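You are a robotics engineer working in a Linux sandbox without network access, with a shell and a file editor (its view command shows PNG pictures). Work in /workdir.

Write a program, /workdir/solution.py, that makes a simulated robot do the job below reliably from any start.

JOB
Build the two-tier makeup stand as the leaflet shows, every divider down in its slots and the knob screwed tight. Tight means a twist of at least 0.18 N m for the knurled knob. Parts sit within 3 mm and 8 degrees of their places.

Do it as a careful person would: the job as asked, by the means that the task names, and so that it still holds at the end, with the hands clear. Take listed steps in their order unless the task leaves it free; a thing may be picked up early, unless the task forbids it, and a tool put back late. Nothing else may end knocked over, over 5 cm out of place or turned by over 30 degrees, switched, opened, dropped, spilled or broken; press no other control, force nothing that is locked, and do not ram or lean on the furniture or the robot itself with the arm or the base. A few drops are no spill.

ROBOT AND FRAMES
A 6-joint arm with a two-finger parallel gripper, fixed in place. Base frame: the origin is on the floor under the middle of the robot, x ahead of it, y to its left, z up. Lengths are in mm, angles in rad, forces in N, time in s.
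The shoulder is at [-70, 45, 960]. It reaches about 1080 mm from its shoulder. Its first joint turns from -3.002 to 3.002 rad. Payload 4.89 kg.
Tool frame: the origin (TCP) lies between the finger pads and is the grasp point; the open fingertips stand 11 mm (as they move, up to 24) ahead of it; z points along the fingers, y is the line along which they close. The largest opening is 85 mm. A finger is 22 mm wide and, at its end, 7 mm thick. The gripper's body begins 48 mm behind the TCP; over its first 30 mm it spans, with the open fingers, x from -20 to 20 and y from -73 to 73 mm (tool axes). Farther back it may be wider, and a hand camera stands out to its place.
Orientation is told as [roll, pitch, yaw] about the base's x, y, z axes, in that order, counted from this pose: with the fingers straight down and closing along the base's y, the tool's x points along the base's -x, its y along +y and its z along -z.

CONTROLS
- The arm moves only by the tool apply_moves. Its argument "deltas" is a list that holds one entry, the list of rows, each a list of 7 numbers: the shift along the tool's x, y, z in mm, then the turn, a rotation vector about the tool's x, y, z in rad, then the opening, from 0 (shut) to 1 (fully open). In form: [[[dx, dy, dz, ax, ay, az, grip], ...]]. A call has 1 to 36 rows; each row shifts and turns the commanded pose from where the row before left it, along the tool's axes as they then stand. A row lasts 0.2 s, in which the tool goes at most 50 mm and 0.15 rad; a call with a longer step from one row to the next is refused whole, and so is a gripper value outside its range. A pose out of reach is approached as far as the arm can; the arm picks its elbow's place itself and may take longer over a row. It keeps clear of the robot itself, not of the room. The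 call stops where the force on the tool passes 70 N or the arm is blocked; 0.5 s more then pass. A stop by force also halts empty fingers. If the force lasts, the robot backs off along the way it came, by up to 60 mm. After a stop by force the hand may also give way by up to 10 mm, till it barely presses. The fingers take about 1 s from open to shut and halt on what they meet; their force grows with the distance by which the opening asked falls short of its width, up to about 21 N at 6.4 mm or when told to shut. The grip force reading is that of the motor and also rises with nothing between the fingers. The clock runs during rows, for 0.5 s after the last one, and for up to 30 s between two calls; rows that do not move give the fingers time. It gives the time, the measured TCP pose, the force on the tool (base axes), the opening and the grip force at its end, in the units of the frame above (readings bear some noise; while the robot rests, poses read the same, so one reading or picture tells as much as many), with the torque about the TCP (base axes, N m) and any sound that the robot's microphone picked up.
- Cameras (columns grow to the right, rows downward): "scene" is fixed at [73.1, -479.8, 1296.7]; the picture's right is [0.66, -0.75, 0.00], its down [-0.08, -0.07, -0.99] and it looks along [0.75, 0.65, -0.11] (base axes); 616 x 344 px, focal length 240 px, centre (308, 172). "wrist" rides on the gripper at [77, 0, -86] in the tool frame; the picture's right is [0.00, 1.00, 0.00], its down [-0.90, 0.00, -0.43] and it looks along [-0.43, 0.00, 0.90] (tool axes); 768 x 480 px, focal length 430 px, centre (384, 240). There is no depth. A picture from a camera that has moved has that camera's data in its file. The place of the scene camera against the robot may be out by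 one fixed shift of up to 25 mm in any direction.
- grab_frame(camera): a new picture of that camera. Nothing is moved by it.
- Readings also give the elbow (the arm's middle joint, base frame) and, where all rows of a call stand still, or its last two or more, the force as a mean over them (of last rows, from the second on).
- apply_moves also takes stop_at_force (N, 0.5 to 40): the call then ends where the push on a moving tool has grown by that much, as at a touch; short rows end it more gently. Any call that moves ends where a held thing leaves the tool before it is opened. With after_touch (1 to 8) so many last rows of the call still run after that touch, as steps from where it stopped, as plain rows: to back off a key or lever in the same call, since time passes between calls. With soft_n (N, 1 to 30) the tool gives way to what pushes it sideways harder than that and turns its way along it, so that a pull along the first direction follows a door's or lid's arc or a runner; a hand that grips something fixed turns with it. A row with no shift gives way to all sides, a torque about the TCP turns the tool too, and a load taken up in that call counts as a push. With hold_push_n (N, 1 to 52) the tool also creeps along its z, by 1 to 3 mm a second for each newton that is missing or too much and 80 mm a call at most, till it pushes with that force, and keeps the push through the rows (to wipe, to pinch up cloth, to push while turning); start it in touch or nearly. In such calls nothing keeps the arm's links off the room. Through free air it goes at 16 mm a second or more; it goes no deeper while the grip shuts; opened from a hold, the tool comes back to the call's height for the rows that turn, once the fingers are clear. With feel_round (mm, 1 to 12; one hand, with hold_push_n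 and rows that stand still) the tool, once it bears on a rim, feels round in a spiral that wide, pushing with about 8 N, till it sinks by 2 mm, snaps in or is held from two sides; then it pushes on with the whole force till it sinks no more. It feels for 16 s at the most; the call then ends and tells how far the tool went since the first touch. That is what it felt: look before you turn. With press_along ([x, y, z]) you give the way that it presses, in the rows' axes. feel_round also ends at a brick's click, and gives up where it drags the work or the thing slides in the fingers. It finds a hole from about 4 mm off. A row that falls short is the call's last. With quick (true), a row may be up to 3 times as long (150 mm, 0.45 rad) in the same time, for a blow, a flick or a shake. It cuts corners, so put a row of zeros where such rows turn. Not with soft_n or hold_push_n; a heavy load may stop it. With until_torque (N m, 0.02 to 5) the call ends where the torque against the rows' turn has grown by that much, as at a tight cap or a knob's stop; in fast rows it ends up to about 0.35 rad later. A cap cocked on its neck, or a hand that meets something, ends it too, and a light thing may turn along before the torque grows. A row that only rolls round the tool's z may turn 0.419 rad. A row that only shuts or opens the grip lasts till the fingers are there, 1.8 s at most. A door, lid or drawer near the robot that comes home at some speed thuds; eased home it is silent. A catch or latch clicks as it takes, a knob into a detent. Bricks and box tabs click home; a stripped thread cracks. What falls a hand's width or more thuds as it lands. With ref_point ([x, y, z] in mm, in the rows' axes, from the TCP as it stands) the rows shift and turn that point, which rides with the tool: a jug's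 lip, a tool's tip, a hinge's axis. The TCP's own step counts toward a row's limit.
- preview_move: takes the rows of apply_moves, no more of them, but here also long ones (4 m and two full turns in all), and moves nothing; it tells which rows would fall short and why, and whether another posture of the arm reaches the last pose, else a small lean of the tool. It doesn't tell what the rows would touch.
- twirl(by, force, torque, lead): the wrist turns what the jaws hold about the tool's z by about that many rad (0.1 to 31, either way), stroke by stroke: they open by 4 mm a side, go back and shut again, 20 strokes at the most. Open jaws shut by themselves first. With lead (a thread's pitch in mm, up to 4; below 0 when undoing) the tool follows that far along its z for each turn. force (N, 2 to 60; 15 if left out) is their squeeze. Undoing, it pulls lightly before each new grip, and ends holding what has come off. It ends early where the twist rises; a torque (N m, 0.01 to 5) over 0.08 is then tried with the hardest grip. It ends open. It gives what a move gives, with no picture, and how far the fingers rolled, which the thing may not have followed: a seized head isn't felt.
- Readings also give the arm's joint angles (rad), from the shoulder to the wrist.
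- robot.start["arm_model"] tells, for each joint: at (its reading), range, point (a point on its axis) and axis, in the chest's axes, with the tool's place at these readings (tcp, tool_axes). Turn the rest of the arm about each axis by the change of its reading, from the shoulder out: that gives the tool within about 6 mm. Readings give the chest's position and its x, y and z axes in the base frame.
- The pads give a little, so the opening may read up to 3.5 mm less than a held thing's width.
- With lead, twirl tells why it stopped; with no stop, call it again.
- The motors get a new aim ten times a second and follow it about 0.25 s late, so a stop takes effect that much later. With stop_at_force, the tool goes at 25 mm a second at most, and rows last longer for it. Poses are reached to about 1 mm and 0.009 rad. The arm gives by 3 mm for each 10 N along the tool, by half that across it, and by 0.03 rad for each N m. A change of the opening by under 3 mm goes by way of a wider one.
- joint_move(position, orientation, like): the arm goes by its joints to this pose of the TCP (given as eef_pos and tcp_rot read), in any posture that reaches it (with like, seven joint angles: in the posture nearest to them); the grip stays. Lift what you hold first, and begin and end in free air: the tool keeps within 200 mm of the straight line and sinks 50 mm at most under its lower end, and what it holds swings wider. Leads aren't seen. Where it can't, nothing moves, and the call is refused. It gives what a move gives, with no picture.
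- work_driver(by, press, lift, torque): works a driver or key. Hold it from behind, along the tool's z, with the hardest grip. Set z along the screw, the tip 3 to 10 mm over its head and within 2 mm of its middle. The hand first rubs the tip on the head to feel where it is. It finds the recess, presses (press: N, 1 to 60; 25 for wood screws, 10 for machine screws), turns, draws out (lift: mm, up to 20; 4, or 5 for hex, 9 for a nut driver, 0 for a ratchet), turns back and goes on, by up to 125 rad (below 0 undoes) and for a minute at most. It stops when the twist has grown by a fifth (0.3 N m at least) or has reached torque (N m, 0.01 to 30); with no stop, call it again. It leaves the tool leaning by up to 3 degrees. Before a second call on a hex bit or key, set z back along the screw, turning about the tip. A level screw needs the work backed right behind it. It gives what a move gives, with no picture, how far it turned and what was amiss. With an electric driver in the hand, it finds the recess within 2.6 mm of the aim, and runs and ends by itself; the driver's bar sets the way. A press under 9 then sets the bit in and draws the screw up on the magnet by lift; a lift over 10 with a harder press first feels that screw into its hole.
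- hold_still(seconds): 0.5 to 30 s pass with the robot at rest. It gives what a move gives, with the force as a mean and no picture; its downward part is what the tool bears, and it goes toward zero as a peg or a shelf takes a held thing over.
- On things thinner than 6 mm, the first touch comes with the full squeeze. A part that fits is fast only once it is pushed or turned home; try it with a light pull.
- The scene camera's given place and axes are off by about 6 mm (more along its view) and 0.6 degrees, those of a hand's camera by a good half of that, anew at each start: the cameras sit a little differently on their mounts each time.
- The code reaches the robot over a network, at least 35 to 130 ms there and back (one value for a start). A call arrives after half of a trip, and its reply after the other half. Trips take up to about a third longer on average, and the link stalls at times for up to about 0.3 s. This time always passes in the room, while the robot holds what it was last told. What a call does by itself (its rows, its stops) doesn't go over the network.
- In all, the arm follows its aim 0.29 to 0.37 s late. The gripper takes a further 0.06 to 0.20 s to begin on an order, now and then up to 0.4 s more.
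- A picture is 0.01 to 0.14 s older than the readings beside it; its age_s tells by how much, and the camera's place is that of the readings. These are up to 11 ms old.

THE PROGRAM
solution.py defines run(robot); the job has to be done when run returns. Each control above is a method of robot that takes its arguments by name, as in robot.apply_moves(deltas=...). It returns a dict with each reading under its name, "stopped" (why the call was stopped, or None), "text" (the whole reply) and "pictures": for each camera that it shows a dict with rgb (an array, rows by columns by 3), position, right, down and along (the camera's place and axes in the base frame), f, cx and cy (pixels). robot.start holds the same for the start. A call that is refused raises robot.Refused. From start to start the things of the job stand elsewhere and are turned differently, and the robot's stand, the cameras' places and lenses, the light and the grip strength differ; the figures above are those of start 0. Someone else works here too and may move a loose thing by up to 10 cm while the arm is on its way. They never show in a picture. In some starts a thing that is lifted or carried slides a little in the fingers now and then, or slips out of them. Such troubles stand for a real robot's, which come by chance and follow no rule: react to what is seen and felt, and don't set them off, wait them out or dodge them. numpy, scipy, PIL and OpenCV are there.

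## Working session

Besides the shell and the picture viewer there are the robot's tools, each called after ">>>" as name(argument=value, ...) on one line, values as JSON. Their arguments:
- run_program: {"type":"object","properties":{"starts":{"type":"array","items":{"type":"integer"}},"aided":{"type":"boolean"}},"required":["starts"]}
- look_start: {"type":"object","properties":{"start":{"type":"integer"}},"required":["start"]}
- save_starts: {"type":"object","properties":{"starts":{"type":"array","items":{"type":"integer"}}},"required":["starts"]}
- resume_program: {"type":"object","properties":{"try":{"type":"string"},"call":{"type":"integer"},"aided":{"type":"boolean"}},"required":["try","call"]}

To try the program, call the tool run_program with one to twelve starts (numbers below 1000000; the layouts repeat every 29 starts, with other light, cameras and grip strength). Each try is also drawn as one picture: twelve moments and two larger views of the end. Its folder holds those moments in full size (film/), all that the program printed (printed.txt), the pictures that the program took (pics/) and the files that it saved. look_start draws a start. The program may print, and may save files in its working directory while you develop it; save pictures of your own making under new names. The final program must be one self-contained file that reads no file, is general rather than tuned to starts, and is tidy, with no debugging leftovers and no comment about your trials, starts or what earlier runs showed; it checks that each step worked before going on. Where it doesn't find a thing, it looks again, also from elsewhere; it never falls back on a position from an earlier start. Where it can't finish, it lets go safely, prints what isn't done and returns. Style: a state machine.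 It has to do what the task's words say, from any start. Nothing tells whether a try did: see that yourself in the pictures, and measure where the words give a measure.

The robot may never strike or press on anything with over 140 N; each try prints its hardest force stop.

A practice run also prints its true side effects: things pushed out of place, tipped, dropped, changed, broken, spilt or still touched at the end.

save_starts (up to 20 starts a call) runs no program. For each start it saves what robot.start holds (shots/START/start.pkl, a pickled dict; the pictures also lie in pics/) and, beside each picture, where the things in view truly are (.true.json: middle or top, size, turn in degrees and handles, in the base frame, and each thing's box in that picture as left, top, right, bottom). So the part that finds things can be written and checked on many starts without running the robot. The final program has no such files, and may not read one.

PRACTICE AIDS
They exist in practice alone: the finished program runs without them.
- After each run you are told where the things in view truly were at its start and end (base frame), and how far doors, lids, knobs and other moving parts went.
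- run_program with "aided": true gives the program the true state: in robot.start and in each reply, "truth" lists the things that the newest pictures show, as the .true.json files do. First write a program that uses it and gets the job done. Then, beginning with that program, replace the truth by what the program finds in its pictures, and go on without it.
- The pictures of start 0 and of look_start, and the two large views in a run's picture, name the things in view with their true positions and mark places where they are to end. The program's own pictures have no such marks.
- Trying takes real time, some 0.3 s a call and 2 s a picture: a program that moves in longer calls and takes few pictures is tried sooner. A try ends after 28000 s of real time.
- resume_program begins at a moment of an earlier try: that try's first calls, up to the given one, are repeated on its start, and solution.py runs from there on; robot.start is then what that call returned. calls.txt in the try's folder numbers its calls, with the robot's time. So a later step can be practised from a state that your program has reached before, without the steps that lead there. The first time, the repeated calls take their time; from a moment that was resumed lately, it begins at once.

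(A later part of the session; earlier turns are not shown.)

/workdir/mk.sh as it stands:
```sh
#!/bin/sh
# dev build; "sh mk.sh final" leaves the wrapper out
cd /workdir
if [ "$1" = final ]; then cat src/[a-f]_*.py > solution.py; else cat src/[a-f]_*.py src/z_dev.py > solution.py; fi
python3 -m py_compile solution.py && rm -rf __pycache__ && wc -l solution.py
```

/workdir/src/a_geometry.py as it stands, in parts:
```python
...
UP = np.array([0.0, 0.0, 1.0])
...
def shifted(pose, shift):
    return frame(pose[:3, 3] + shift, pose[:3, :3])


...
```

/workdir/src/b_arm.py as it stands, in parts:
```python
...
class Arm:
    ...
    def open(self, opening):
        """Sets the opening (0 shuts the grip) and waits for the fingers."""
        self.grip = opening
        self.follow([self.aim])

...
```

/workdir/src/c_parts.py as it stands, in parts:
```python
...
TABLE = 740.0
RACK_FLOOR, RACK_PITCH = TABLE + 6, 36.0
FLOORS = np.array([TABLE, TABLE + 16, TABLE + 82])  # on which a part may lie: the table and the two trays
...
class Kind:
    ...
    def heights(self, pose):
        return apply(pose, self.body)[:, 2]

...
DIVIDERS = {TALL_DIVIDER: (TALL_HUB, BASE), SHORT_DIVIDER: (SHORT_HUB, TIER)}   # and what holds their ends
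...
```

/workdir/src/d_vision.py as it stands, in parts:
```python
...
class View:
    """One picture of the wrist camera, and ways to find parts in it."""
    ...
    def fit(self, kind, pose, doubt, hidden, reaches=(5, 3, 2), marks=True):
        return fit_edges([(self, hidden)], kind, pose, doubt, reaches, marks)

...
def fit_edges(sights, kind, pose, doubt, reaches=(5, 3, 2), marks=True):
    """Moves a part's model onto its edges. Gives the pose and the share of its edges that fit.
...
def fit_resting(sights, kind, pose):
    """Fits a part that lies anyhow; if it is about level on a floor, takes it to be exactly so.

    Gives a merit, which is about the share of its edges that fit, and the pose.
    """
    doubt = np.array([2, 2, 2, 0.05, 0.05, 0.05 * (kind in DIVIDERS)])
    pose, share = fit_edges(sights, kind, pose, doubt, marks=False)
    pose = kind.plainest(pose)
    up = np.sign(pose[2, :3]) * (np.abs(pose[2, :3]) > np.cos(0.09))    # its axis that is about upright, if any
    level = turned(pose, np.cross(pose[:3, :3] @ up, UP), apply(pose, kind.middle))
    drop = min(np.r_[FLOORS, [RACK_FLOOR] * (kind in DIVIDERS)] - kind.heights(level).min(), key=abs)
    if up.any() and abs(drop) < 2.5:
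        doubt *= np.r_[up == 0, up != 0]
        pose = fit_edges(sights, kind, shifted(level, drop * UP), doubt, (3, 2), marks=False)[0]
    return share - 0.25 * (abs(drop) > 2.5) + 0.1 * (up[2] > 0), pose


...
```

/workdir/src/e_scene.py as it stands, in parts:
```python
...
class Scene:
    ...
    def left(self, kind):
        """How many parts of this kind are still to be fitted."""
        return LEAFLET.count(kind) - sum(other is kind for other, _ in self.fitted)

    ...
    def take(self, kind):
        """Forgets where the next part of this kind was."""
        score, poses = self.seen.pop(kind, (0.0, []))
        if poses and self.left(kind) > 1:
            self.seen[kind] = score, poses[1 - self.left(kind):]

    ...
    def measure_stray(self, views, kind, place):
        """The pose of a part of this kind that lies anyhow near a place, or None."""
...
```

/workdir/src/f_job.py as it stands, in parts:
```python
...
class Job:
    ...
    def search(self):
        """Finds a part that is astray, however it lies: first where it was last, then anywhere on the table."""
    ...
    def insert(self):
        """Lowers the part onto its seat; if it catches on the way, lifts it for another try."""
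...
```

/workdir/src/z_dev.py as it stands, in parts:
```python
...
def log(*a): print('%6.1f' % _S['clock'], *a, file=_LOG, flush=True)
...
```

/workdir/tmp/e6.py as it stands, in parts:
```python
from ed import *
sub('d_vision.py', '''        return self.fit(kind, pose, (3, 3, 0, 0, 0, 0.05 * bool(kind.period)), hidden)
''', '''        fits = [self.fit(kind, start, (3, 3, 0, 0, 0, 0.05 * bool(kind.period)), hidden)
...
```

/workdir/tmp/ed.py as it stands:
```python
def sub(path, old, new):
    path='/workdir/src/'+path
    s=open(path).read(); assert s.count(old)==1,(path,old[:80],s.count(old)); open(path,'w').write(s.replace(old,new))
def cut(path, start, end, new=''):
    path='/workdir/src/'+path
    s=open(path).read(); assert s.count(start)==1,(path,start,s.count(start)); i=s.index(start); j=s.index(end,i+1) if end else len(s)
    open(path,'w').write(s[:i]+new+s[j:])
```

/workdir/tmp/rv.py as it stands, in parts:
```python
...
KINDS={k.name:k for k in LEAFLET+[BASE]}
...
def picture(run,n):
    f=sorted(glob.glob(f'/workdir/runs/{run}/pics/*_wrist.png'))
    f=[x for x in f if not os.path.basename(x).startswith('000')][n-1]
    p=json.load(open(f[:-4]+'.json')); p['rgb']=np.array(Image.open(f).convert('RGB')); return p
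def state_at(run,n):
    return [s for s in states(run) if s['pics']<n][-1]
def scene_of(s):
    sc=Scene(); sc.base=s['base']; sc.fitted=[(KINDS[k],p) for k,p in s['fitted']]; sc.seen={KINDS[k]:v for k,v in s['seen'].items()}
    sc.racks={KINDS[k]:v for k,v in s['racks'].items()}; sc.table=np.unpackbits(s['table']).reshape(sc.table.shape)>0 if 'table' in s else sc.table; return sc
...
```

>>> run_program(starts=[84,97,98,99], aided=true)

```text
start 84: the program ran to its end; ended at 748 s after 439 calls; force stops 0; side effects: none; picture: runs/027_start84/film.png
truly, at the start (base frame, mm): stand base middle [430.0, 566.0, 811.0], turned -44.0 degrees; tall hub middle [253.0, 516.0, 771.0], turned 58.0 degrees; short hub middle [351.0, 436.0, 755.0], turned 40.0 degrees; upper tier middle [682.0, 356.0, 749.0], turned -64.0 degrees; tall divider middle [233.0, 769.0, 776.0], turned 81.0 degrees; tall divider middle [269.0, 763.0, 776.0], turned 81.0 degrees; tall divider middle [304.0, 757.0, 776.0], turned 81.0 degrees; tall divider middle [340.0, 751.0, 776.0], turned 81.0 degrees; short divider middle [724.0, 587.0, 766.0], turned 34.0 degrees; short divider middle [744.0, 557.0, 766.0], turned 34.0 degrees; short divider middle [764.0, 527.0, 766.0], turned 34.0 degrees; short divider middle [784.0, 497.0, 766.0], turned 34.0 degrees; top disc middle [506.0, 715.0, 744.0], turned 113.0 degrees; knurled knob middle [195.0, 605.0, 752.0], turned 159.0 degrees
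truly, at the end (base frame, mm): stand base middle [430.0, 566.0, 811.0], turned -44.0 degrees; tall hub middle [430.0, 567.0, 787.0], turned 46.0 degrees; short hub middle [351.0, 436.0, 755.0], turned 40.0 degrees; upper tier middle [682.0, 356.0, 749.0], turned -64.0 degrees; tall divider middle [467.0, 531.0, 786.0], turned -44.0 degrees; tall divider middle [466.0, 604.0, 786.0], turned 46.0 degrees; tall divider middle [392.0, 603.0, 786.0], turned 136.0 degrees; tall divider middle [394.0, 530.0, 786.0], turned 46.0 degrees; short divider middle [724.0, 587.0, 766.0], turned 34.0 degrees; short divider middle [744.0, 557.0, 766.0], turned 34.0 degrees; top disc middle [506.0, 715.0, 744.0], turned 113.0 degrees; knurled knob middle [195.0, 605.0, 752.0], turned 159.0 degrees; divider holder middle [280.0, 762.0, 749.0], turned -10.0 degrees; leaflet middle [609.0, 843.0, 873.0], turned -50.0 degrees; divider holder middle [754.0, 542.0, 749.0], turned -56.0 degrees

start 97: the program ran to its end; ended at 816 s after 456 calls; force stops 0; side effects: none; picture: runs/027_start97/film.png
truly, at the start (base frame, mm): stand base middle [488.0, 446.0, 811.0], turned -29.0 degrees; tall hub middle [294.0, 594.0, 771.0], turned 94.0 degrees; short hub middle [720.0, 404.0, 755.0], turned 7.0 degrees; upper tier middle [603.0, 215.0, 749.0], turned 8.0 degrees; tall divider middle [334.0, 738.0, 776.0], turned 40.0 degrees; tall divider middle [357.0, 710.0, 776.0], turned 40.0 degrees; tall divider middle [380.0, 682.0, 776.0], turned 40.0 degrees; tall divider middle [403.0, 655.0, 776.0], turned 40.0 degrees; short divider middle [761.0, 339.0, 766.0], turned 54.0 degrees; short divider middle [790.0, 318.0, 766.0], turned 54.0 degrees; short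 divider middle [819.0, 297.0, 766.0], turned 54.0 degrees; short divider middle [849.0, 276.0, 766.0], turned 54.0 degrees; top disc middle [235.0, 644.0, 744.0], turned 120.0 degrees; knurled knob middle [385.0, 573.0, 752.0], turned -66.0 degrees; divider holder middle [805.0, 307.0, 749.0], turned -36.0 degrees
truly, at the end (base frame, mm): stand base middle [488.0, 446.0, 811.0], turned -29.0 degrees; tall hub middle [488.0, 446.0, 787.0], turned 61.0 degrees; short hub middle [720.0, 404.0, 755.0], turned 7.0 degrees; upper tier middle [603.0, 215.0, 749.0], turned 8.0 degrees; tall divider middle [463.0, 401.0, 786.0], turned 60.0 degrees; tall divider middle [443.0, 472.0, 786.0], turned 150.0 degrees; tall divider middle [513.0, 491.0, 786.0], turned 61.0 degrees; tall divider middle [533.0, 420.0, 786.0], turned 150.0 degrees; short divider middle [761.0, 339.0, 766.0], turned 54.0 degrees; short divider middle [790.0, 318.0, 766.0], turned 54.0 degrees; short divider middle [819.0, 297.0, 766.0], turned 54.0 degrees; short divider middle [849.0, 276.0, 766.0], turned 54.0 degrees; top disc middle [235.0, 644.0, 744.0], turned 120.0 degrees; knurled knob middle [385.0, 573.0, 752.0], turned -66.0 degrees; divider holder middle [368.0, 697.0, 749.0], turned -50.0 degrees; leaflet middle [719.0, 731.0, 873.0], turned -36.0 degrees

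start 98: the program ran to its end; ended at 893 s after 491 calls; force stops 0; side effects: none; picture: runs/027_start98/film.png
truly, at the start (base frame, mm): stand base middle [444.0, 559.0, 811.0], turned 49.0 degrees; tall hub middle [293.0, 757.0, 771.0], turned 115.0 degrees; short hub middle [246.0, 690.0, 755.0], turned -133.0 degrees; upper tier middle [647.0, 331.0, 749.0], turned -43.0 degrees; tall divider middle [132.0, 862.0, 776.0], turned 69.0 degrees; tall divider middle [166.0, 850.0, 776.0], turned 69.0 degrees; tall divider middle [200.0, 837.0, 776.0], turned 69.0 degrees; tall divider middle [233.0, 824.0, 776.0], turned 69.0 degrees; short divider middle [679.0, 581.0, 766.0], turned 50.0 degrees; short divider middle [707.0, 558.0, 766.0], turned 50.0 degrees; short divider middle [734.0, 535.0, 766.0], turned 50.0 degrees; short divider middle [761.0, 511.0, 766.0], turned 50.0 degrees; top disc middle [406.0, 732.0, 744.0], turned -129.0 degrees; knurled knob middle [352.0, 922.0, 752.0], turned -66.0 degrees
truly, at the end (base frame, mm): stand base middle [444.0, 559.0, 811.0], turned 49.0 degrees; tall hub middle [444.0, 559.0, 787.0], turned 48.0 degrees; short hub middle [246.0, 690.0, 755.0], turned -133.0 degrees; upper tier middle [647.0, 331.0, 749.0], turned -43.0 degrees; tall divider middle [409.0, 520.0, 786.0], turned 49.0 degrees; tall divider middle [406.0, 593.0, 786.0], turned -41.0 degrees; tall divider middle [479.0, 599.0, 786.0], turned 49.0 degrees; tall divider middle [484.0, 525.0, 786.0], turned -41.0 degrees; short divider middle [679.0, 581.0, 766.0], turned 50.0 degrees; short divider middle [707.0, 558.0, 766.0], turned 50.0 degrees; short divider middle [734.0, 535.0, 766.0], turned 50.0 degrees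; short divider middle [761.0, 511.0, 766.0], turned 50.0 degrees; top disc middle [406.0, 732.0, 744.0], turned -129.0 degrees; knurled knob middle [352.0, 922.0, 752.0], turned -66.0 degrees; divider holder middle [720.0, 546.0, 749.0], turned -40.0 degrees; leaflet middle [648.0, 892.0, 873.0], turned -43.0 degrees

start 99: the program ran to its end; ended at 655 s after 374 calls; force stops 0; side effects: none; picture: runs/027_start99/film.png
truly, at the start (base frame, mm): stand base middle [728.0, -149.0, 811.0], turned 47.0 degrees; tall hub middle [734.0, 198.0, 771.0], turned -125.0 degrees; short hub middle [527.0, -187.0, 755.0], turned 167.0 degrees; upper tier middle [637.0, -480.0, 749.0], turned 132.0 degrees; tall divider middle [654.0, 174.0, 776.0], turned -34.0 degrees; tall divider middle [634.0, 144.0, 776.0], turned -34.0 degrees; tall divider middle [614.0, 114.0, 776.0], turned -34.0 degrees; tall divider middle [594.0, 84.0, 776.0], turned -34.0 degrees; short divider middle [808.0, -374.0, 766.0], turned 1.0 degrees; short divider middle [809.0, -410.0, 766.0], turned 1.0 degrees; short divider middle [809.0, -446.0, 766.0], turned 1.0 degrees; short divider middle [810.0, -482.0, 766.0], turned 1.0 degrees; top disc middle [854.0, 129.0, 744.0], turned 112.0 degrees; knurled knob middle [501.0, 85.0, 752.0], turned -74.0 degrees
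truly, at the end (base frame, mm): stand base middle [728.0, -149.0, 811.0], turned 47.0 degrees; tall hub middle [728.0, -149.0, 787.0], turned -132.0 degrees; short hub middle [527.0, -187.0, 755.0], turned 167.0 degrees; upper tier middle [637.0, -480.0, 749.0], turned 132.0 degrees; tall divider middle [692.0, -188.0, 786.0], turned 47.0 degrees; tall divider middle [689.0, -114.0, 786.0], turned -42.0 degrees; tall divider middle [764.0, -110.0, 786.0], turned 48.0 degrees; tall divider middle [767.0, -185.0, 786.0], turned -43.0 degrees; short divider middle [808.0, -374.0, 766.0], turned 1.0 degrees; short divider middle [809.0, -410.0, 766.0], turned 1.0 degrees; short divider middle [810.0, -482.0, 766.0], turned 1.0 degrees; top disc middle [854.0, 129.0, 744.0], turned 112.0 degrees; knurled knob middle [501.0, 85.0, 752.0], turned -74.0 degrees; divider holder middle [622.0, 124.0, 749.0], turned -124.0 degrees; leaflet middle [1021.0, -132.0, 873.0], turned -95.0 degrees; divider holder middle [809.0, -428.0, 749.0], turned -89.0 degrees
```

```bash
cd /workdir && sh mk.sh final; for d in runs/027_*; do echo == $d; grep -E "TEST|STRAY|   held \[|PUT_BACK|WITHDRAW|RETRIEVE|GAVE|CRASH|RELEASE|END" $d/log.txt | cut -c1-150 | awk '{ if ($0 ~ /WITHDRAW/) w++; else { if (w) print "     WITHDRAW x" w; w=0; print } }'; done
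```

```text
1727 solution.py
== runs/027_start84
  54.6    held [ 0.4  -0.01 -0.42] [ 0.    0.   -0.01]
  74.7 #41 p17 RELEASE tall hub w37.2 under 772.0 F [ 0.  -1.2 -1.4]
  96.6    held [-0.86 -0.    0.04] [-0. -0. -0.]
 102.8 TEST drop tall divider
 118.5       p26 edges 3 tall divider mid[234.2 769.3 775.5] up[-0.01 0.12 0.99] low 745.3 err(-0.8 0.3 -0.5 y-0.4 t7) STRAY
 131.6    held [-0.28 -0.    0.94] [-0.  0.  0.]
 166.1 #96 p33 RELEASE tall divider w4.0 under 754.7 F [ 2.62 -2.55  4.  ]
 189.5    held [-0.04  0.   -1.17] [-0.   -0.01 -0.  ]
 189.5 TEST spoilt
     WITHDRAW x9
 381.1 #232 p67 PUT_BACK tall divider w3.9 under 902.0 F [ 0.6 -0.2  0.5]
 413.0       p71 edges 3 tall divider mid[269.7 762.9 775.7] up[-0.01 0.12 0.99] low 745.4 err(-0.3 -0.1 -0.3 y-0.4 t7) STRAY
 413.0 #247 p71 RETRIEVE tall divider w84.8  F [-0.4 -0.1  0.7]
 478.8       p81 edges 3 tall divider mid[495.8 376.1 770.0] up[0.00 -0.00 1.00] low 740.0 err(-0.2 0.1 -0.0 y-0.3 t0) STRAY
 491.1    held [ 0.3  -0.   -0.36] [ 0. -0. -0.]
 522.7 #304 p87 RELEASE tall divider w3.9 under 754.7 F [-0.2  -0.46  4.04]
 546.8    held [0.11 0.   0.09] [ 0.  0. -0.]
 552.8 TEST drop tall divider
 568.1       p96 edges 3 tall divider mid[298.9 758.6 776.0] up[-0.02 -0.10 0.99] low 745.3 err(-1.1 0.6 -0.0 y0.8 t7) STRAY
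 581.1    held [ 0.9   0.   -0.07] [ 0.   -0.01 -0.  ]
 614.4 #360 p103 RELEASE tall divider w4.2 under 755.0 F [-2.17 -1.29  4.15]
 637.2    held [-0.02  0.   -0.6 ] [-0.  0. -0.]
 643.0 TEST drop tall divider
 658.5       p112 edges 3 tall divider mid[336.6 756.7 776.0] up[-0.00 -0.00 1.00] low 746.0 err(0.6 -0.3 -0.0 y0.1 t4) STRAY
 685.7       p118 edges 3 tall divider mid[336.2 756.6 776.0] up[0.00 -0.00 1.00] low 746.0 err(0.2 -0.4 -0.0 y0.1 t4) STRAY
 700.5    held [0.19 0.   0.49] [-0.  0. -0.]
 738.9 #434 p125 RELEASE tall divider w3.7 under 754.5 F [-0.13 -0.27  2.74]
 747.5 END real 786 cpu 42 pics 126
== runs/027_start97
  62.5    held [-0.61 -0.07 -0.44] [-0. -0.  0.]
  86.5 #46 p19 RELEASE tall hub w37.2 under 772.0 F [-1.4 -0.3 -1.2]
 109.4    held [ 0.5   0.   -0.43] [ 0. -0. -0.]
 115.8 TEST drop tall divider
 132.4       p28 edges 3 tall divider mid[400.9 657.4 776.2] up[0.00 -0.12 0.99] low 746.2 err(-0.1 0.4 0.2 y-0.5 t7) STRAY
 132.4 #73 p28 RETRIEVE tall divider w85.4  F [-0.5 -0.8 -0.5]
 196.0       p37 edges 3 tall divider mid[760.5 136.9 770.0] up[-0.00 0.00 1.00] low 740.0 err(-0.5 -0.1 -0.0 y-0.0 t0) STRAY
 207.9    held [1.82 0.   0.24] [-0.    0.01 -0.  ]
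 244.5 #130 p44 RELEASE tall divider w3.9 under 754.6 F [-0.63 -0.41  4.16]
 269.7    held [ 0.33  0.   -0.46] [-0.   -0.01  0.  ]
 269.7 TEST spoilt
     WITHDRAW x9
 468.9 #267 p79 PUT_BACK tall divider w4.1 under 902.0 F [0.7 0.1 0.4]
 501.5       p83 edges 3 tall divider mid[380.0 683.7 776.0] up[0.00 0.00 1.00] low 746.0 err(0.0 0.7 -0.0 y0.3 t0) STRAY
 517.0    held [ 0.16  0.   -0.22] [0. 0. 0.]
 551.6 #311 p90 RELEASE tall divider w3.8 under 754.6 F [1.07 0.57 2.58]
 577.5    held [2.07 0.   0.6 ] [ 0. -0. -0.]
 583.8 TEST drop tall divider
 600.1       p99 edges 3 tall divider mid[354.6 713.1 776.3] up[-0.00 -0.12 0.99] low 746.2 err(-0.4 0.1 0.3 y0.3 t7) STRAY
 600.1 #338 p99 RETRIEVE tall divider w85.2  F [ 0.5 -0.3  0.2]
 663.8       p108 edges 3 tall divider mid[758.7 137.9 770.0] up[-0.00 0.00 1.00] low 740.0 err(-0.3 -0.1 -0.0 y-0.5 t0) STRAY
 675.2    held [-0.41 -0.    0.01] [-0.  0. -0.]
 710.7 #395 p115 RELEASE tall divider w3.9 under 754.3 F [-2.26 -3.94  5.03]
 734.5    held [-0.64  0.   -0.75] [-0.  0.  0.]
 740.7 TEST drop tall divider
 756.6       p124 edges 3 tall divider mid[331.8 741.2 776.5] up[-0.00 0.12 0.99] low 746.4 err(-0.2 0.2 0.5 y0.1 t7) STRAY
 771.6    held [1.3  0.   0.04] [-0.  0.  0.]
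 807.2 #451 p131 RELEASE tall divider w4.1 under 755.1 F [-0.58  0.07  2.64]
 816.0 END real 826 cpu 48 pics 132
== runs/027_start98
  54.3    held [0.39 0.09 0.52] [-0.   -0.   -0.01]
  83.0 #47 p18 RELEASE tall hub w37.2 under 770.0 F [3.6 2.1 0.3]
 106.2    held [-0.4   0.   -0.25] [ 0. -0.  0.]
 112.4 TEST drop tall divider
 127.9       p27 edges 3 tall divider mid[231.6 824.5 776.0] up[-0.00 -0.00 1.00] low 746.0 err(0.6 -0.5 -0.0 y-0.1 t4) STRAY
 156.6       p33 edges 3 tall divider mid[232.1 824.3 776.0] up[-0.00 -0.00 1.00] low 746.0 err(1.1 -0.7 -0.0 y-0.6 t4) STRAY
 171.0    held [0.01 0.   0.46] [ 0. -0.  0.]
 203.1 #112 p38 RELEASE tall divider w4.2 under 754.4 F [-0.19 -0.44  2.23]
 228.1    held [ 0.78  0.   -0.06] [ 0. -0.  0.]
 228.1 TEST spoilt
     WITHDRAW x9
 420.2 #245 p70 PUT_BACK tall divider w3.8 under 902.0 F [-0.2  1.8 -1.4]
 454.0       p74 edges 3 tall divider mid[195.2 837.6 776.0] up[0.00 0.00 1.00] low 746.0 err(0.2 -0.4 -0.0 y0.4 t0) STRAY
 469.6    held [-0.79  0.    0.51] [ 0. -0. -0.]
 501.9 #286 p80 RELEASE tall divider w4.0 under 754.4 F [-0.12  1.54  3.84]
 515.4 #293 p82 RETRIEVE tall divider w85.4  F [-0.5  0.8  0.2]
 578.3       p91 edges 3 tall divider mid[519.9 432.4 742.0] up[0.00 -1.00 0.00] low 740.0 err(0.9 -0.6 0.0 y0.5 t90) STRAY
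 578.3 #322 p91 RETRIEVE tall divider w85.4  F [0.2 0.8 0.2]
 636.1       p101 edges 3 tall divider mid[544.5 424.7 770.0] up[0.00 0.00 1.00] low 740.0 err(0.5 -0.3 -0.0 y-0.1 t180) STRAY
 652.0    held [-0.3  -0.   -0.25] [-0.  0. -0.]
 657.9 TEST drop tall divider
 675.2       p108 edges 3 tall divider mid[569.5 450.2 742.0] up[0.00 1.00 0.00] low 740.0 err(0.5 0.2 0.0 y0.0 t90) STRAY
 675.2 #372 p108 RETRIEVE tall divider w85.3  F [ 0.3 -0.2  0.4]
 729.8       p117 edges 3 tall divider mid[543.7 421.9 770.0] up[-0.00 0.00 1.00] low 740.0 err(0.7 -0.1 -0.0 y0.1 t180) STRAY
 745.9    held [-0.18  0.    0.88] [0. 0. 0.]
 776.0 #424 p122 RELEASE tall divider w4.2 under 754.2 F [-2.46 -0.51  2.59]
 812.7    held [0.52 0.   0.34] [-0.  0. -0.]
 818.8 TEST drop tall divider
 834.4       p134 edges 3 tall divider mid[134.8 861.5 776.0] up[0.00 0.00 1.00] low 746.0 err(0.8 -0.5 -0.0 y0.2 t0) STRAY
 848.2    held [-0.24 -0.   -0.04] [-0.  0. -0.]
 883.1 #486 p141 RELEASE tall divider w3.7 under 754.3 F [0.17 0.29 2.6 ]
 892.4 END real 884 cpu 49 pics 142
== runs/027_start99
  64.0    held [0.56 0.13 0.33] [-0. -0. -0.]
  85.3 #43 p18 RELEASE tall hub w37.2 under 770.0 F [1.7 2.5 0.1]
 106.5    held [-0.1  0.  -0.2] [-0.  0.  0.]
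 112.3 TEST drop tall divider
 128.5       p27 edges 3 tall divider mid[592.2 81.9 776.0] up[-0.00 -0.00 1.00] low 746.0 err(-0.8 -0.1 -0.0 y0.1 t5) STRAY
 143.3    held [ 0.55  0.   -0.54] [ 0.  0. -0.]
 177.8 #99 p34 RELEASE tall divider w4.0 under 754.5 F [-0.79  0.39  4.2 ]
 201.6    held [-0.44 -0.   -0.61] [ 0. -0.  0.]
 201.6 TEST spoilt
     WITHDRAW x9
 385.0 #222 p63 PUT_BACK tall divider w4.2 under 902.0 F [ 0.5 -0.6  0.9]
 415.0       p67 edges 3 tall divider mid[612.1 111.8 776.0] up[0.00 -0.00 1.00] low 746.0 err(0.1 0.8 -0.0 y-0.6 t3) STRAY
 429.4    held [-0.22  0.   -0.21] [0. 0. 0.]
 460.4 #260 p72 RELEASE tall divider w4.2 under 754.5 F [-0.44  0.2   4.04]
 483.5    held [-0.07 -0.    0.52] [-0.  0. -0.]
 489.4 TEST drop tall divider
 505.5       p81 edges 3 tall divider mid[630.7 144.6 776.0] up[0.00 0.00 1.00] low 746.0 err(-0.3 -0.4 -0.0 y-0.3 t0) STRAY
 520.3    held [ 0.17  0.   -0.06] [ 0.  0. -0.]
 552.0 #313 p87 RELEASE tall divider w4.0 under 754.4 F [0.02 0.11 2.45]
 575.2    held [-0.44  0.   -0.39] [-0. -0. -0.]
 581.2 TEST drop tall divider
 597.4       p96 edges 3 tall divider mid[656.8 168.5 776.0] up[0.00 0.00 1.00] low 746.0 err(-0.2 -0.5 -0.0 y-0.3 t4) STRAY
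 611.8    held [-0.07  0.    0.02] [0. 0. 0.]
 646.2 #369 p103 RELEASE tall divider w4.1 under 754.2 F [-0.82  0.27  4.3 ]
 654.9 END real 697 cpu 38 pics 104
```

```bash
cd /workdir && grep -A22 "^ 643.0 TEST" runs/027_start84/log.txt | cut -c1-170; echo; grep -A22 "^ 112.4 TEST" runs/027_start98/log.txt | cut -c1-170; echo;  grep -A12 "^ 501.9 #286" runs/027_start98/log.txt | cut -c1-170
```

```text
 643.0 TEST drop tall divider
 643.0 #379 p108 DROPPED tall divider w22.0 under 810.4 F [ 0.2 -0.4 -0.8]
 643.0 #379 p108 SEARCH tall divider w22.0  F [ 0.2 -0.4 -0.8]
 645.3       p109 fit base [429.6 566.7 740.0 y-43.8] share 0.93 d [-0.11  0.06  0.  ] 0.2 err(-0.4 0.7 0.0 y0.2 t0)
 658.5    p112 silhouette [339.74 769.95] mid[336.5 757.8 773.3] up[0.09 0.07 -0.99] low 740.0 err(0.5 0.8 -2.7 y0.8 t4)
 658.5       p112 edges 3 tall divider mid[336.6 756.7 776.0] up[-0.00 -0.00 1.00] low 746.0 err(0.6 -0.3 -0.0 y0.1 t4) STRAY
 658.5 #387 p112 CHOOSE_GRIP tall divider w85.1  F [-0.2  0.7  0.4]
 658.5    grip lean -0.00 slot 3
 658.5 #387 p112 GRASP tall divider w85.1  F [-0.2  0.7  0.4]
 664.7       p113 fit tall divider [336.3 756.8 746.0 y82.0] share 0.35 d [-0.39  0.13 -0.  ] 1.8 err(0.3 -0.2 -0.0 y2.0 t4)
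 668.3       p114 fit tall divider [336.0 756.9 746.0 y82.7] share 0.34 d [-0.28  0.15 -0.  ] 0.8 err(-0.0 -0.1 -0.0 y2.7 t4)
 670.1 #393 p114 LOCATE tall divider w22.5  F [ 0.2 -0.8  0.5]
 670.1 #393 p114 SEARCH tall divider w22.5  F [ 0.2 -0.8  0.5]
 672.7       p115 fit base [429.8 566.5 740.0 y-43.8] share 0.96 d [ 0.14 -0.19  0.  ] -0.0 err(-0.2 0.5 0.0 y0.2 t0)
 685.7    p118 silhouette [340.11 769.97] mid[336.5 757.5 773.5] up[0.09 0.07 -0.99] low 740.1 err(0.5 0.5 -2.5 y1.1 t4)
 685.7       p118 edges 3 tall divider mid[336.2 756.6 776.0] up[0.00 -0.00 1.00] low 746.0 err(0.2 -0.4 -0.0 y0.1 t4) STRAY
 685.7 #401 p118 CHOOSE_GRIP tall divider w84.8  F [-0.6 -0.3  0.3]
 685.7    grip lean -0.00 slot 3
 685.7 #401 p118 GRASP tall divider w84.8  F [-0.6 -0.3  0.3]
 693.9       p119 fit tall divider [333.2 757.0 746.0 y80.8] share 0.45 d [-2.96  0.45 -0.  ] 0.7 err(-2.8 0.0 -0.0 y0.8 t4)
 697.7       p120 fit tall divider [333.3 756.7 746.0 y80.4] share 0.51 d [ 0.08 -0.3   0.  ] -0.4 err(-2.7 -0.3 -0.0 y0.4 t4)
 700.5    held [0.19 0.   0.49] [-0.  0. -0.]
 700.5 #409 p121 LIFT tall divider w3.7 under 745.7 F [ 0.02  0.32 -0.11]

 112.4 TEST drop tall divider
 112.4 #66 p23 DROPPED tall divider w22.2 under 813.0 F [-0.5 -0.1  0.9]
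 112.4 #66 p23 SEARCH tall divider w22.2  F [-0.5 -0.1  0.9]
 114.7       p24 fit base [445.2 558.7 740.0 y-41.1] share 0.79 d [ 0.22 -0.27  0.  ] -0.2 err(1.2 -0.3 0.0 y-0.1 t0)
 127.9    p27 silhouette [233.11 840.2 ] mid[231.1 825.2 776.9] up[-0.01 -0.06 -1.00] low 746.5 err(0.1 0.2 0.9 y0.5 t4)
 127.9       p27 edges 3 tall divider mid[231.6 824.5 776.0] up[-0.00 -0.00 1.00] low 746.0 err(0.6 -0.5 -0.0 y-0.1 t4) STRAY
 127.9 #74 p27 CHOOSE_GRIP tall divider w85.3  F [0.2 0.6 0.3]
 127.9    grip lean -0.00 slot 0
 127.9 #74 p27 GRASP tall divider w85.3  F [0.2 0.6 0.3]
 134.7       p28 fit tall divider [229.6 825.4 746.0 y69.2] share 0.36 d [-1.97  0.93 -0.  ] 0.3 err(-1.4 0.4 -0.0 y0.2 t4)
 138.6       p29 fit tall divider [229.5 825.6 746.0 y69.1] share 0.34 d [-0.17  0.23 -0.  ] -0.1 err(-1.5 0.6 -0.0 y0.1 t4)
 140.6 #80 p29 LOCATE tall divider w21.9  F [ 0.  -0.2 -0.2]
 140.6 #80 p29 SEARCH tall divider w21.9  F [ 0.  -0.2 -0.2]
 143.1       p30 fit base [445.1 558.7 740.0 y-41.2] share 0.67 d [-0.09 -0.03  0.  ] -0.1 err(1.1 -0.3 0.0 y-0.2 t0)
 156.6    p33 silhouette [233.27 840.97] mid[231.3 825.8 774.1] up[0.11 0.05 -0.99] low 740.0 err(0.3 0.8 -1.9 y-0.2 t4)
 156.6       p33 edges 3 tall divider mid[232.1 824.3 776.0] up[-0.00 -0.00 1.00] low 746.0 err(1.1 -0.7 -0.0 y-0.6 t4) STRAY
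 156.6 #88 p33 CHOOSE_GRIP tall divider w84.9  F [-0.4  0.9  0.5]
 156.6    grip lean -0.00 slot 0
 156.6 #88 p33 GRASP tall divider w84.9  F [-0.4  0.9  0.5]
 164.1       p34 fit tall divider [229.5 825.1 746.0 y69.2] share 0.36 d [-2.59  0.87 -0.  ] 0.8 err(-1.5 0.1 -0.0 y0.2 t4)
 168.1       p35 fit tall divider [229.6 825.4 746.0 y69.0] share 0.50 d [0.13 0.3  0.  ] -0.2 err(-1.4 0.4 -0.0 y0.0 t4)
 171.0    held [0.01 0.   0.46] [ 0. -0.  0.]
 171.0 #96 p36 LIFT tall divider w4.2 under 745.7 F [0.06 0.1  0.07]

 501.9 #286 p80 RELEASE tall divider w4.0 under 754.4 F [-0.12  1.54  3.84]
 505.9 #289 p80 INSPECT tall divider w15.9  F [-0.9  0.3 -0.9]
 510.8       p81 fit base [444.6 558.9 740.0 y-40.9] share 0.91 d [-0.39  0.24  0.  ] 0.1 err(0.6 -0.1 0.0 y0.1 t0)
 510.8       p81 edges 1 tall divider mid[478.9 599.5 785.3] up[0.00 0.00 1.00] low 755.2 err(-0.1 0.5 -0.7 y-0.3 t0) share 0.91 dz 0.8
 510.8 #291 p81 LOCATE tall divider w85.4  F [ 0.  -1.1 -0.3]
 515.4       p82 see tall divider [('0.62', '[162.2 851.8 746.0 y68.8]', 'err(0.2 0.8 -0.0 y-0.2 t0)')]
 515.4       p82 see knob [('0.93', '[353.7 922.4 740.0 y0.0]', 'err(1.7 0.4 0.5 y0.0 t0)')]
 515.4       p82 fit tall divider [162.2 851.4 746.0 y69.3] share 0.77 d [-0.03 -0.35  0.  ] 0.5 err(0.2 0.4 -0.0 y0.3 t0)
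 515.4       p82 fit tall divider [160.2 852.0 746.2 y69.2] share 0.37 d [-0.92 -0.23  0.09] 0.5 err(1.5 -0.3 -0.1 y0.2 t0)
 515.4       p82 fit tall divider [161.4 855.2 745.7 y68.7] share 0.34 d [-1.9   3.82 -0.38] -0.0 err(-3.9 5.5 -0.5 y-0.3 t0)
 515.4       p82 fit tall divider [126.5 868.9 746.0 y68.8] share 0.33 d [-2.16  4.04  0.  ] 0.0 err(-4.5 5.9 -0.0 y-0.2 t7)
 515.4       p82 fit tall divider [127.8 864.6 746.0 y69.3] share 0.77 d [ 0.31 -0.68 -0.06] 0.6 err(0.2 0.3 -0.2 y0.3 t7)
 515.4       p82 fit tall divider [128.4 866.3 745.8 y69.3] share 0.14 d [-1.34  1.91 -0.23] 0.6 err(-5.9 4.6 -0.4 y0.3 t7)
```

```bash
cd /workdir && grep -l measure_stray tmp/*.py; cat tmp/rv.py; cat $(grep -l measure_stray tmp/*.py | sort -V | tail -1)
```

```text
tmp/e3.py
tmp/e6.py
tmp/t27.py
# review helpers: rebuild views and state from a dev run
from vis import *
import json
exec(source('a','b','c','d','e','f'))
KINDS={k.name:k for k in LEAFLET+[BASE]}
def states(run):
    out=[]
    with open(f'/workdir/runs/{run}/states.pkl','rb') as f:
        while True:
            try: out.append(pickle.load(f))
            except EOFError: return out
def picture(run,n):
    f=sorted(glob.glob(f'/workdir/runs/{run}/pics/*_wrist.png'))
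    f=[x for x in f if not os.path.basename(x).startswith('000')][n-1]
    p=json.load(open(f[:-4]+'.json')); p['rgb']=np.array(Image.open(f).convert('RGB')); return p
def state_at(run,n):
    return [s for s in states(run) if s['pics']<n][-1]
def scene_of(s):
    sc=Scene(); sc.base=s['base']; sc.fitted=[(KINDS[k],p) for k,p in s['fitted']]; sc.seen={KINDS[k]:v for k,v in s['seen'].items()}
    sc.racks={KINDS[k]:v for k,v in s['racks'].items()}; sc.table=np.unpackbits(s['table']).reshape(sc.table.shape)>0 if 'table' in s else sc.table; return sc
def view_at(run,n,opening=None):
    s=state_at(run,n); p=picture(run,n)
    return View(p,s['mount'],s['opening'] if opening is None else opening),p['rgb'],s
# re-measure strays from recorded views: python3 t27.py run [run ...]
from rv import *
import re
_fs=fit_silhouettes; _fe=fit_edges
def fit_silhouettes(*a):
    r=_fs(*a); R.append(r if len(r)==4 else r[0]); return r
def fit_edges(s,kind,*a,**k):
    r=_fe(s,kind,*a,**k); print('   edg',apply(r[0],kind.middle),r[0][2,:3],'share %.2f'%r[1]); R.append(r if len(r)==4 else r[0]); return r
import rv; rv.fit_silhouettes=fit_silhouettes
_fr=fit_resting
def fr(s,kind,p):
    r=_fr(s,kind,p); M.append((round(r[0],2),float(r[1][2,2].round(1)))); return r
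rv.fit_resting=fr
ims=[]; H=int(os.environ.get("H",120))
for run in sys.argv[1:]:
    run,_,only=run.partition(':')
    L=open(f'/workdir/runs/{run}/log.txt').read().split('\n')
    table=np.zeros(CELLS.shape[:2],bool); done=0
    for i,l in enumerate(L):
        m=re.search(r'p(\d+) silhouette \[\s*([-\d.]+)\s+([-\d.]+)\s*\] (.*)',l)
        if not m: continue
        last=int(m.group(1))
        if only and str(last) not in only.split(','): continue
        name=re.search(r'edges 3 (.*?) mid',L[i+1]).group(1); kind=KINDS[name]
        s=state_at(run,last); sc=scene_of(s); sc.take(kind); sc.table=table
        for n in range(done+1,last+1):
            st=state_at(run,n)
            if st['state'] in('survey','calibrate_camera','locate','search','inspect'): sc.note_table(View(picture(run,n),st['mount'],85.3))
        done=last
        vs=[View(picture(run,n),s['mount'],85.3) for n in range(last-2,last+1)]
        print(run,last,name,m.group(4).split('low')[1]); R=[]; M=[]; t0=time.time()
        p=sc.measure_stray(vs,kind,np.array([float(m.group(2)),float(m.group(3)),TABLE+20])); print('   ->',p is not None and p[:3,2].round(2),[(float(a),b) for a,b in sorted(set(M))[::-1][:6]],'%.1fs'%(time.time()-t0)); R+=[p]*(p is not None)
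        for v,n in zip(vs,range(last-2,last+1)):
            e=sc.stray_evidence(v,kind); rgb=picture(run,n)['rgb']
            o=rgb.copy(); o[e==0]//=3; o[...,2][e==0]=120
            for c in cv2.findContours(np.uint8(e>0),cv2.RETR_LIST,cv2.CHAIN_APPROX_NONE)[0]: cv2.drawContours(o,[c],0,(255,255,0),1)
            cv2.polylines(o,[cv2.convexHull(np.int32(v.project(apply(R[-1],kind.body))*16))],True,(255,0,0) if p is None else (0,255,0),1,cv2.LINE_AA,4)
            ims.append(cv2.resize(o[240-H:240+H,384-H:384+H],(240,240),interpolation=cv2.INTER_CUBIC))
montage(ims,6,'m.png',1)
```

```bash
cd /workdir && cp -r src tmp/src_before_rack && cat > tmp/t40.py <<'EOF'
# replay stray measurements of dividers, then the first centring fit
from rv import *
import re
for run in sys.argv[1:]:
    L=open(f'/workdir/runs/{run}/log.txt').read().split('\n')
    for i,l in enumerate(L):
        m=re.search(r'p(\d+) silhouette \[\s*([-\d.]+)\s+([-\d.]+)\s*\] (.*)',l)
        if not m or 'divider' not in L[i+1] or 'low 74' not in L[i+1]: continue
        last=int(m.group(1)); old=L[i+1].split('divider')[1]
        if not 744<float(re.search(r'low (\S+)',old).group(1))<748: continue
        kind=KINDS[re.search(r'edges 3 (.*?) mid',L[i+1]).group(1)]
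        s=state_at(run,last); sc=scene_of(s); sc.take(kind) if kind not in sc.seen or len(sc.seen[kind][1])>=sc.left(kind) else None
        sc.table=scene_of(state_at(run,last+1)).table
        vs=[View(picture(run,n),s['mount'],85.3) for n in range(last-2,last+1)]
        p=sc.measure_stray(vs,kind,np.array([float(m.group(2)),float(m.group(3)),TABLE+20]))
        t=re.search(r' t(\d+)\)',old).group(1)
        if p is None: print(run,last,'true',t,'NONE'); continue
        out='%s p%d true %s lean %.1f pitch %.1f z %.1f'%(run,last,t,np.degrees(abs(p[2,1])),np.degrees(p[2,0]),p[2,3])
        if 'CHOOSE' in L[i+2] and 'GRASP' in L[i+4]:
            for n in (1,2):
                v=View(picture(run,last+n),s['mount'],22)
                p,sh=v.fit(kind,p,(0.5,2,0,0,0,0.03),v.fingers,(10,4,2)); out+=' share %.2f'%sh
        print(out,flush=True)
EOF
cd tmp && (for r in 027_start84 027_start97 027_start98 027_start99 026_start91 025_start84; do python3 t40.py $r > o_$r.txt 2>&1 & done; wait; cat o_02*.txt); cd .. && python3 - <<'EOF'
import sys; sys.path.insert(0,'tmp')
from ed import sub
sub('d_vision.py', '''    drop = min(np.r_[FLOORS, [RACK_FLOOR] * (kind in DIVIDERS)] - kind.heights(level).min(), key=abs)
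    if up.any() and abs(drop) < 2.5:
        doubt *= np.r_[up == 0, up != 0]
        pose = fit_edges(sights, kind, shifted(level, drop * UP), doubt, (3, 2), marks=False)[0]
''', '''    lowest = kind.heights(level).min()
    drop = min(np.r_[FLOORS, [RACK_FLOOR] * (kind in DIVIDERS)] - lowest, key=abs)
    if up.any() and abs(drop) < 2.5:
        free = np.r_[up == 0, up != 0]
        free[3] |= up[2] > 0 and abs(lowest + drop - RACK_FLOOR) < 1    # a rack's slots have some play
        pose = fit_edges(sights, kind, shifted(level, drop * UP), doubt * free, (3, 2), marks=False)[0]
''')
EOF
echo; cd tmp && (for r in 027_start84 027_start97 027_start98 027_start99 026_start91 025_start84; do python3 t40.py $r > o_$r.txt 2>&1 & done; wait; cat o_02*.txt)
```

```text
025_start84 p47 true 7 lean 5.3 pitch -0.2 z 745.8 share 0.48 share 0.67
026_start91 p43 true 3 lean 0.0 pitch -0.0 z 746.0 share 0.52 share 0.52
027_start84 p26 true 7 lean 6.7 pitch -0.5 z 745.8 share 0.77 share 0.97
027_start84 p71 true 7 lean 6.7 pitch -0.5 z 745.9
027_start84 p96 true 7 lean 0.0 pitch 0.0 z 746.0 share 0.54 share 0.08
027_start84 p112 true 4 lean 0.0 pitch -0.0 z 746.0 share 0.35 share 0.34
027_start84 p118 true 4 lean 0.0 pitch 0.0 z 746.0 share 0.45 share 0.51
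027_start97 p28 true 7 lean 6.7 pitch 0.0 z 746.4
027_start97 p83 true 0 lean 0.0 pitch 0.0 z 746.0 share 0.98 share 0.71
027_start97 p99 true 7 lean 6.7 pitch 0.1 z 746.5
027_start97 p124 true 7 lean 6.7 pitch -0.2 z 746.7 share 0.75 share 0.98
027_start98 p27 true 4 lean 0.0 pitch -0.0 z 746.0 share 0.36 share 0.34
027_start98 p33 true 4 lean 0.0 pitch -0.0 z 746.0 share 0.36 share 0.51
027_start98 p74 true 0 lean 0.0 pitch -0.0 z 746.0 share 0.92 share 1.00
027_start98 p134 true 0 lean 0.0 pitch 0.0 z 746.0 share 1.00 share 0.99
027_start99 p27 true 5 lean 0.0 pitch -0.0 z 746.0 share 0.60 share 0.59
027_start99 p67 true 3 lean 0.0 pitch -0.0 z 746.0 share 0.56 share 0.58
027_start99 p81 true 0 lean 0.0 pitch 0.0 z 746.0 share 1.00 share 1.00
027_start99 p96 true 4 lean 0.0 pitch 0.0 z 746.0 share 0.59 share 0.60

025_start84 p47 true 7 lean 5.3 pitch -0.2 z 745.8 share 0.48 share 0.67
026_start91 p43 true 3 lean 2.7 pitch -0.0 z 746.0 share 0.85 share 0.79
027_start84 p26 true 7 lean 6.7 pitch -0.5 z 745.8 share 0.77 share 0.97
027_start84 p71 true 7 lean 6.7 pitch -0.5 z 745.9
027_start84 p96 true 7 lean 2.3 pitch 0.0 z 746.0 share 0.55 share 0.31
027_start84 p112 true 4 lean 4.5 pitch 0.0 z 746.1 share 0.93 share 0.94
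027_start84 p118 true 4 lean 4.8 pitch 0.0 z 746.2 share 0.96 share 0.92
027_start97 p28 true 7 lean 6.7 pitch 0.0 z 746.4
027_start97 p83 true 0 lean 0.2 pitch -0.0 z 746.0 share 1.00 share 0.74
027_start97 p99 true 7 lean 6.7 pitch 0.1 z 746.5
027_start97 p124 true 7 lean 6.7 pitch -0.2 z 746.7 share 0.75 share 0.98
027_start98 p27 true 4 lean 3.6 pitch -0.0 z 746.1 share 0.79 share 0.70
027_start98 p33 true 4 lean 3.8 pitch 0.0 z 746.1 share 0.84 share 0.84
027_start98 p74 true 0 lean 0.1 pitch 0.0 z 746.0 share 0.92 share 1.00
027_start98 p134 true 0 lean 0.2 pitch 0.0 z 746.0 share 1.00 share 0.98
027_start99 p27 true 5 lean 4.8 pitch 0.0 z 746.2 share 0.84 share 0.75
027_start99 p67 true 3 lean 2.7 pitch -0.0 z 746.0 share 0.74 share 0.74
027_start99 p81 true 0 lean 0.3 pitch -0.0 z 746.0 share 1.00 share 1.00
027_start99 p96 true 4 lean 4.2 pitch -0.0 z 746.1 share 0.92 share 0.79
```

```bash
cd /workdir && sh mk.sh final && awk 'length>120' solution.py | wc -l && grep -nE "truth|open\(|pickle|log\(|print\(|start [0-9]|TEST|debug" solution.py; python3 -m pyflakes solution.py 2>&1 | head; cp solution.py tmp/final_a.py
```

```text
1729 solution.py
0
288:    def open(self, opening):
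1439:            arm.open(0)
1443:            arm.open(kind.grip.opening)
1512:        arm.open(0)
1514:            arm.open(spread(self.width, PINCH_MARGIN))
1557:        self.arm.open(spread(self.width))
1693:        arm.open(KNOB.grip.opening)
1717:        print('The stand is built and its knob is tight.')
1725:        print(f'Stopped: {reason}. Not fitted: {left}. The knob is not tight.')
python3.13: No module named pyflakes
```

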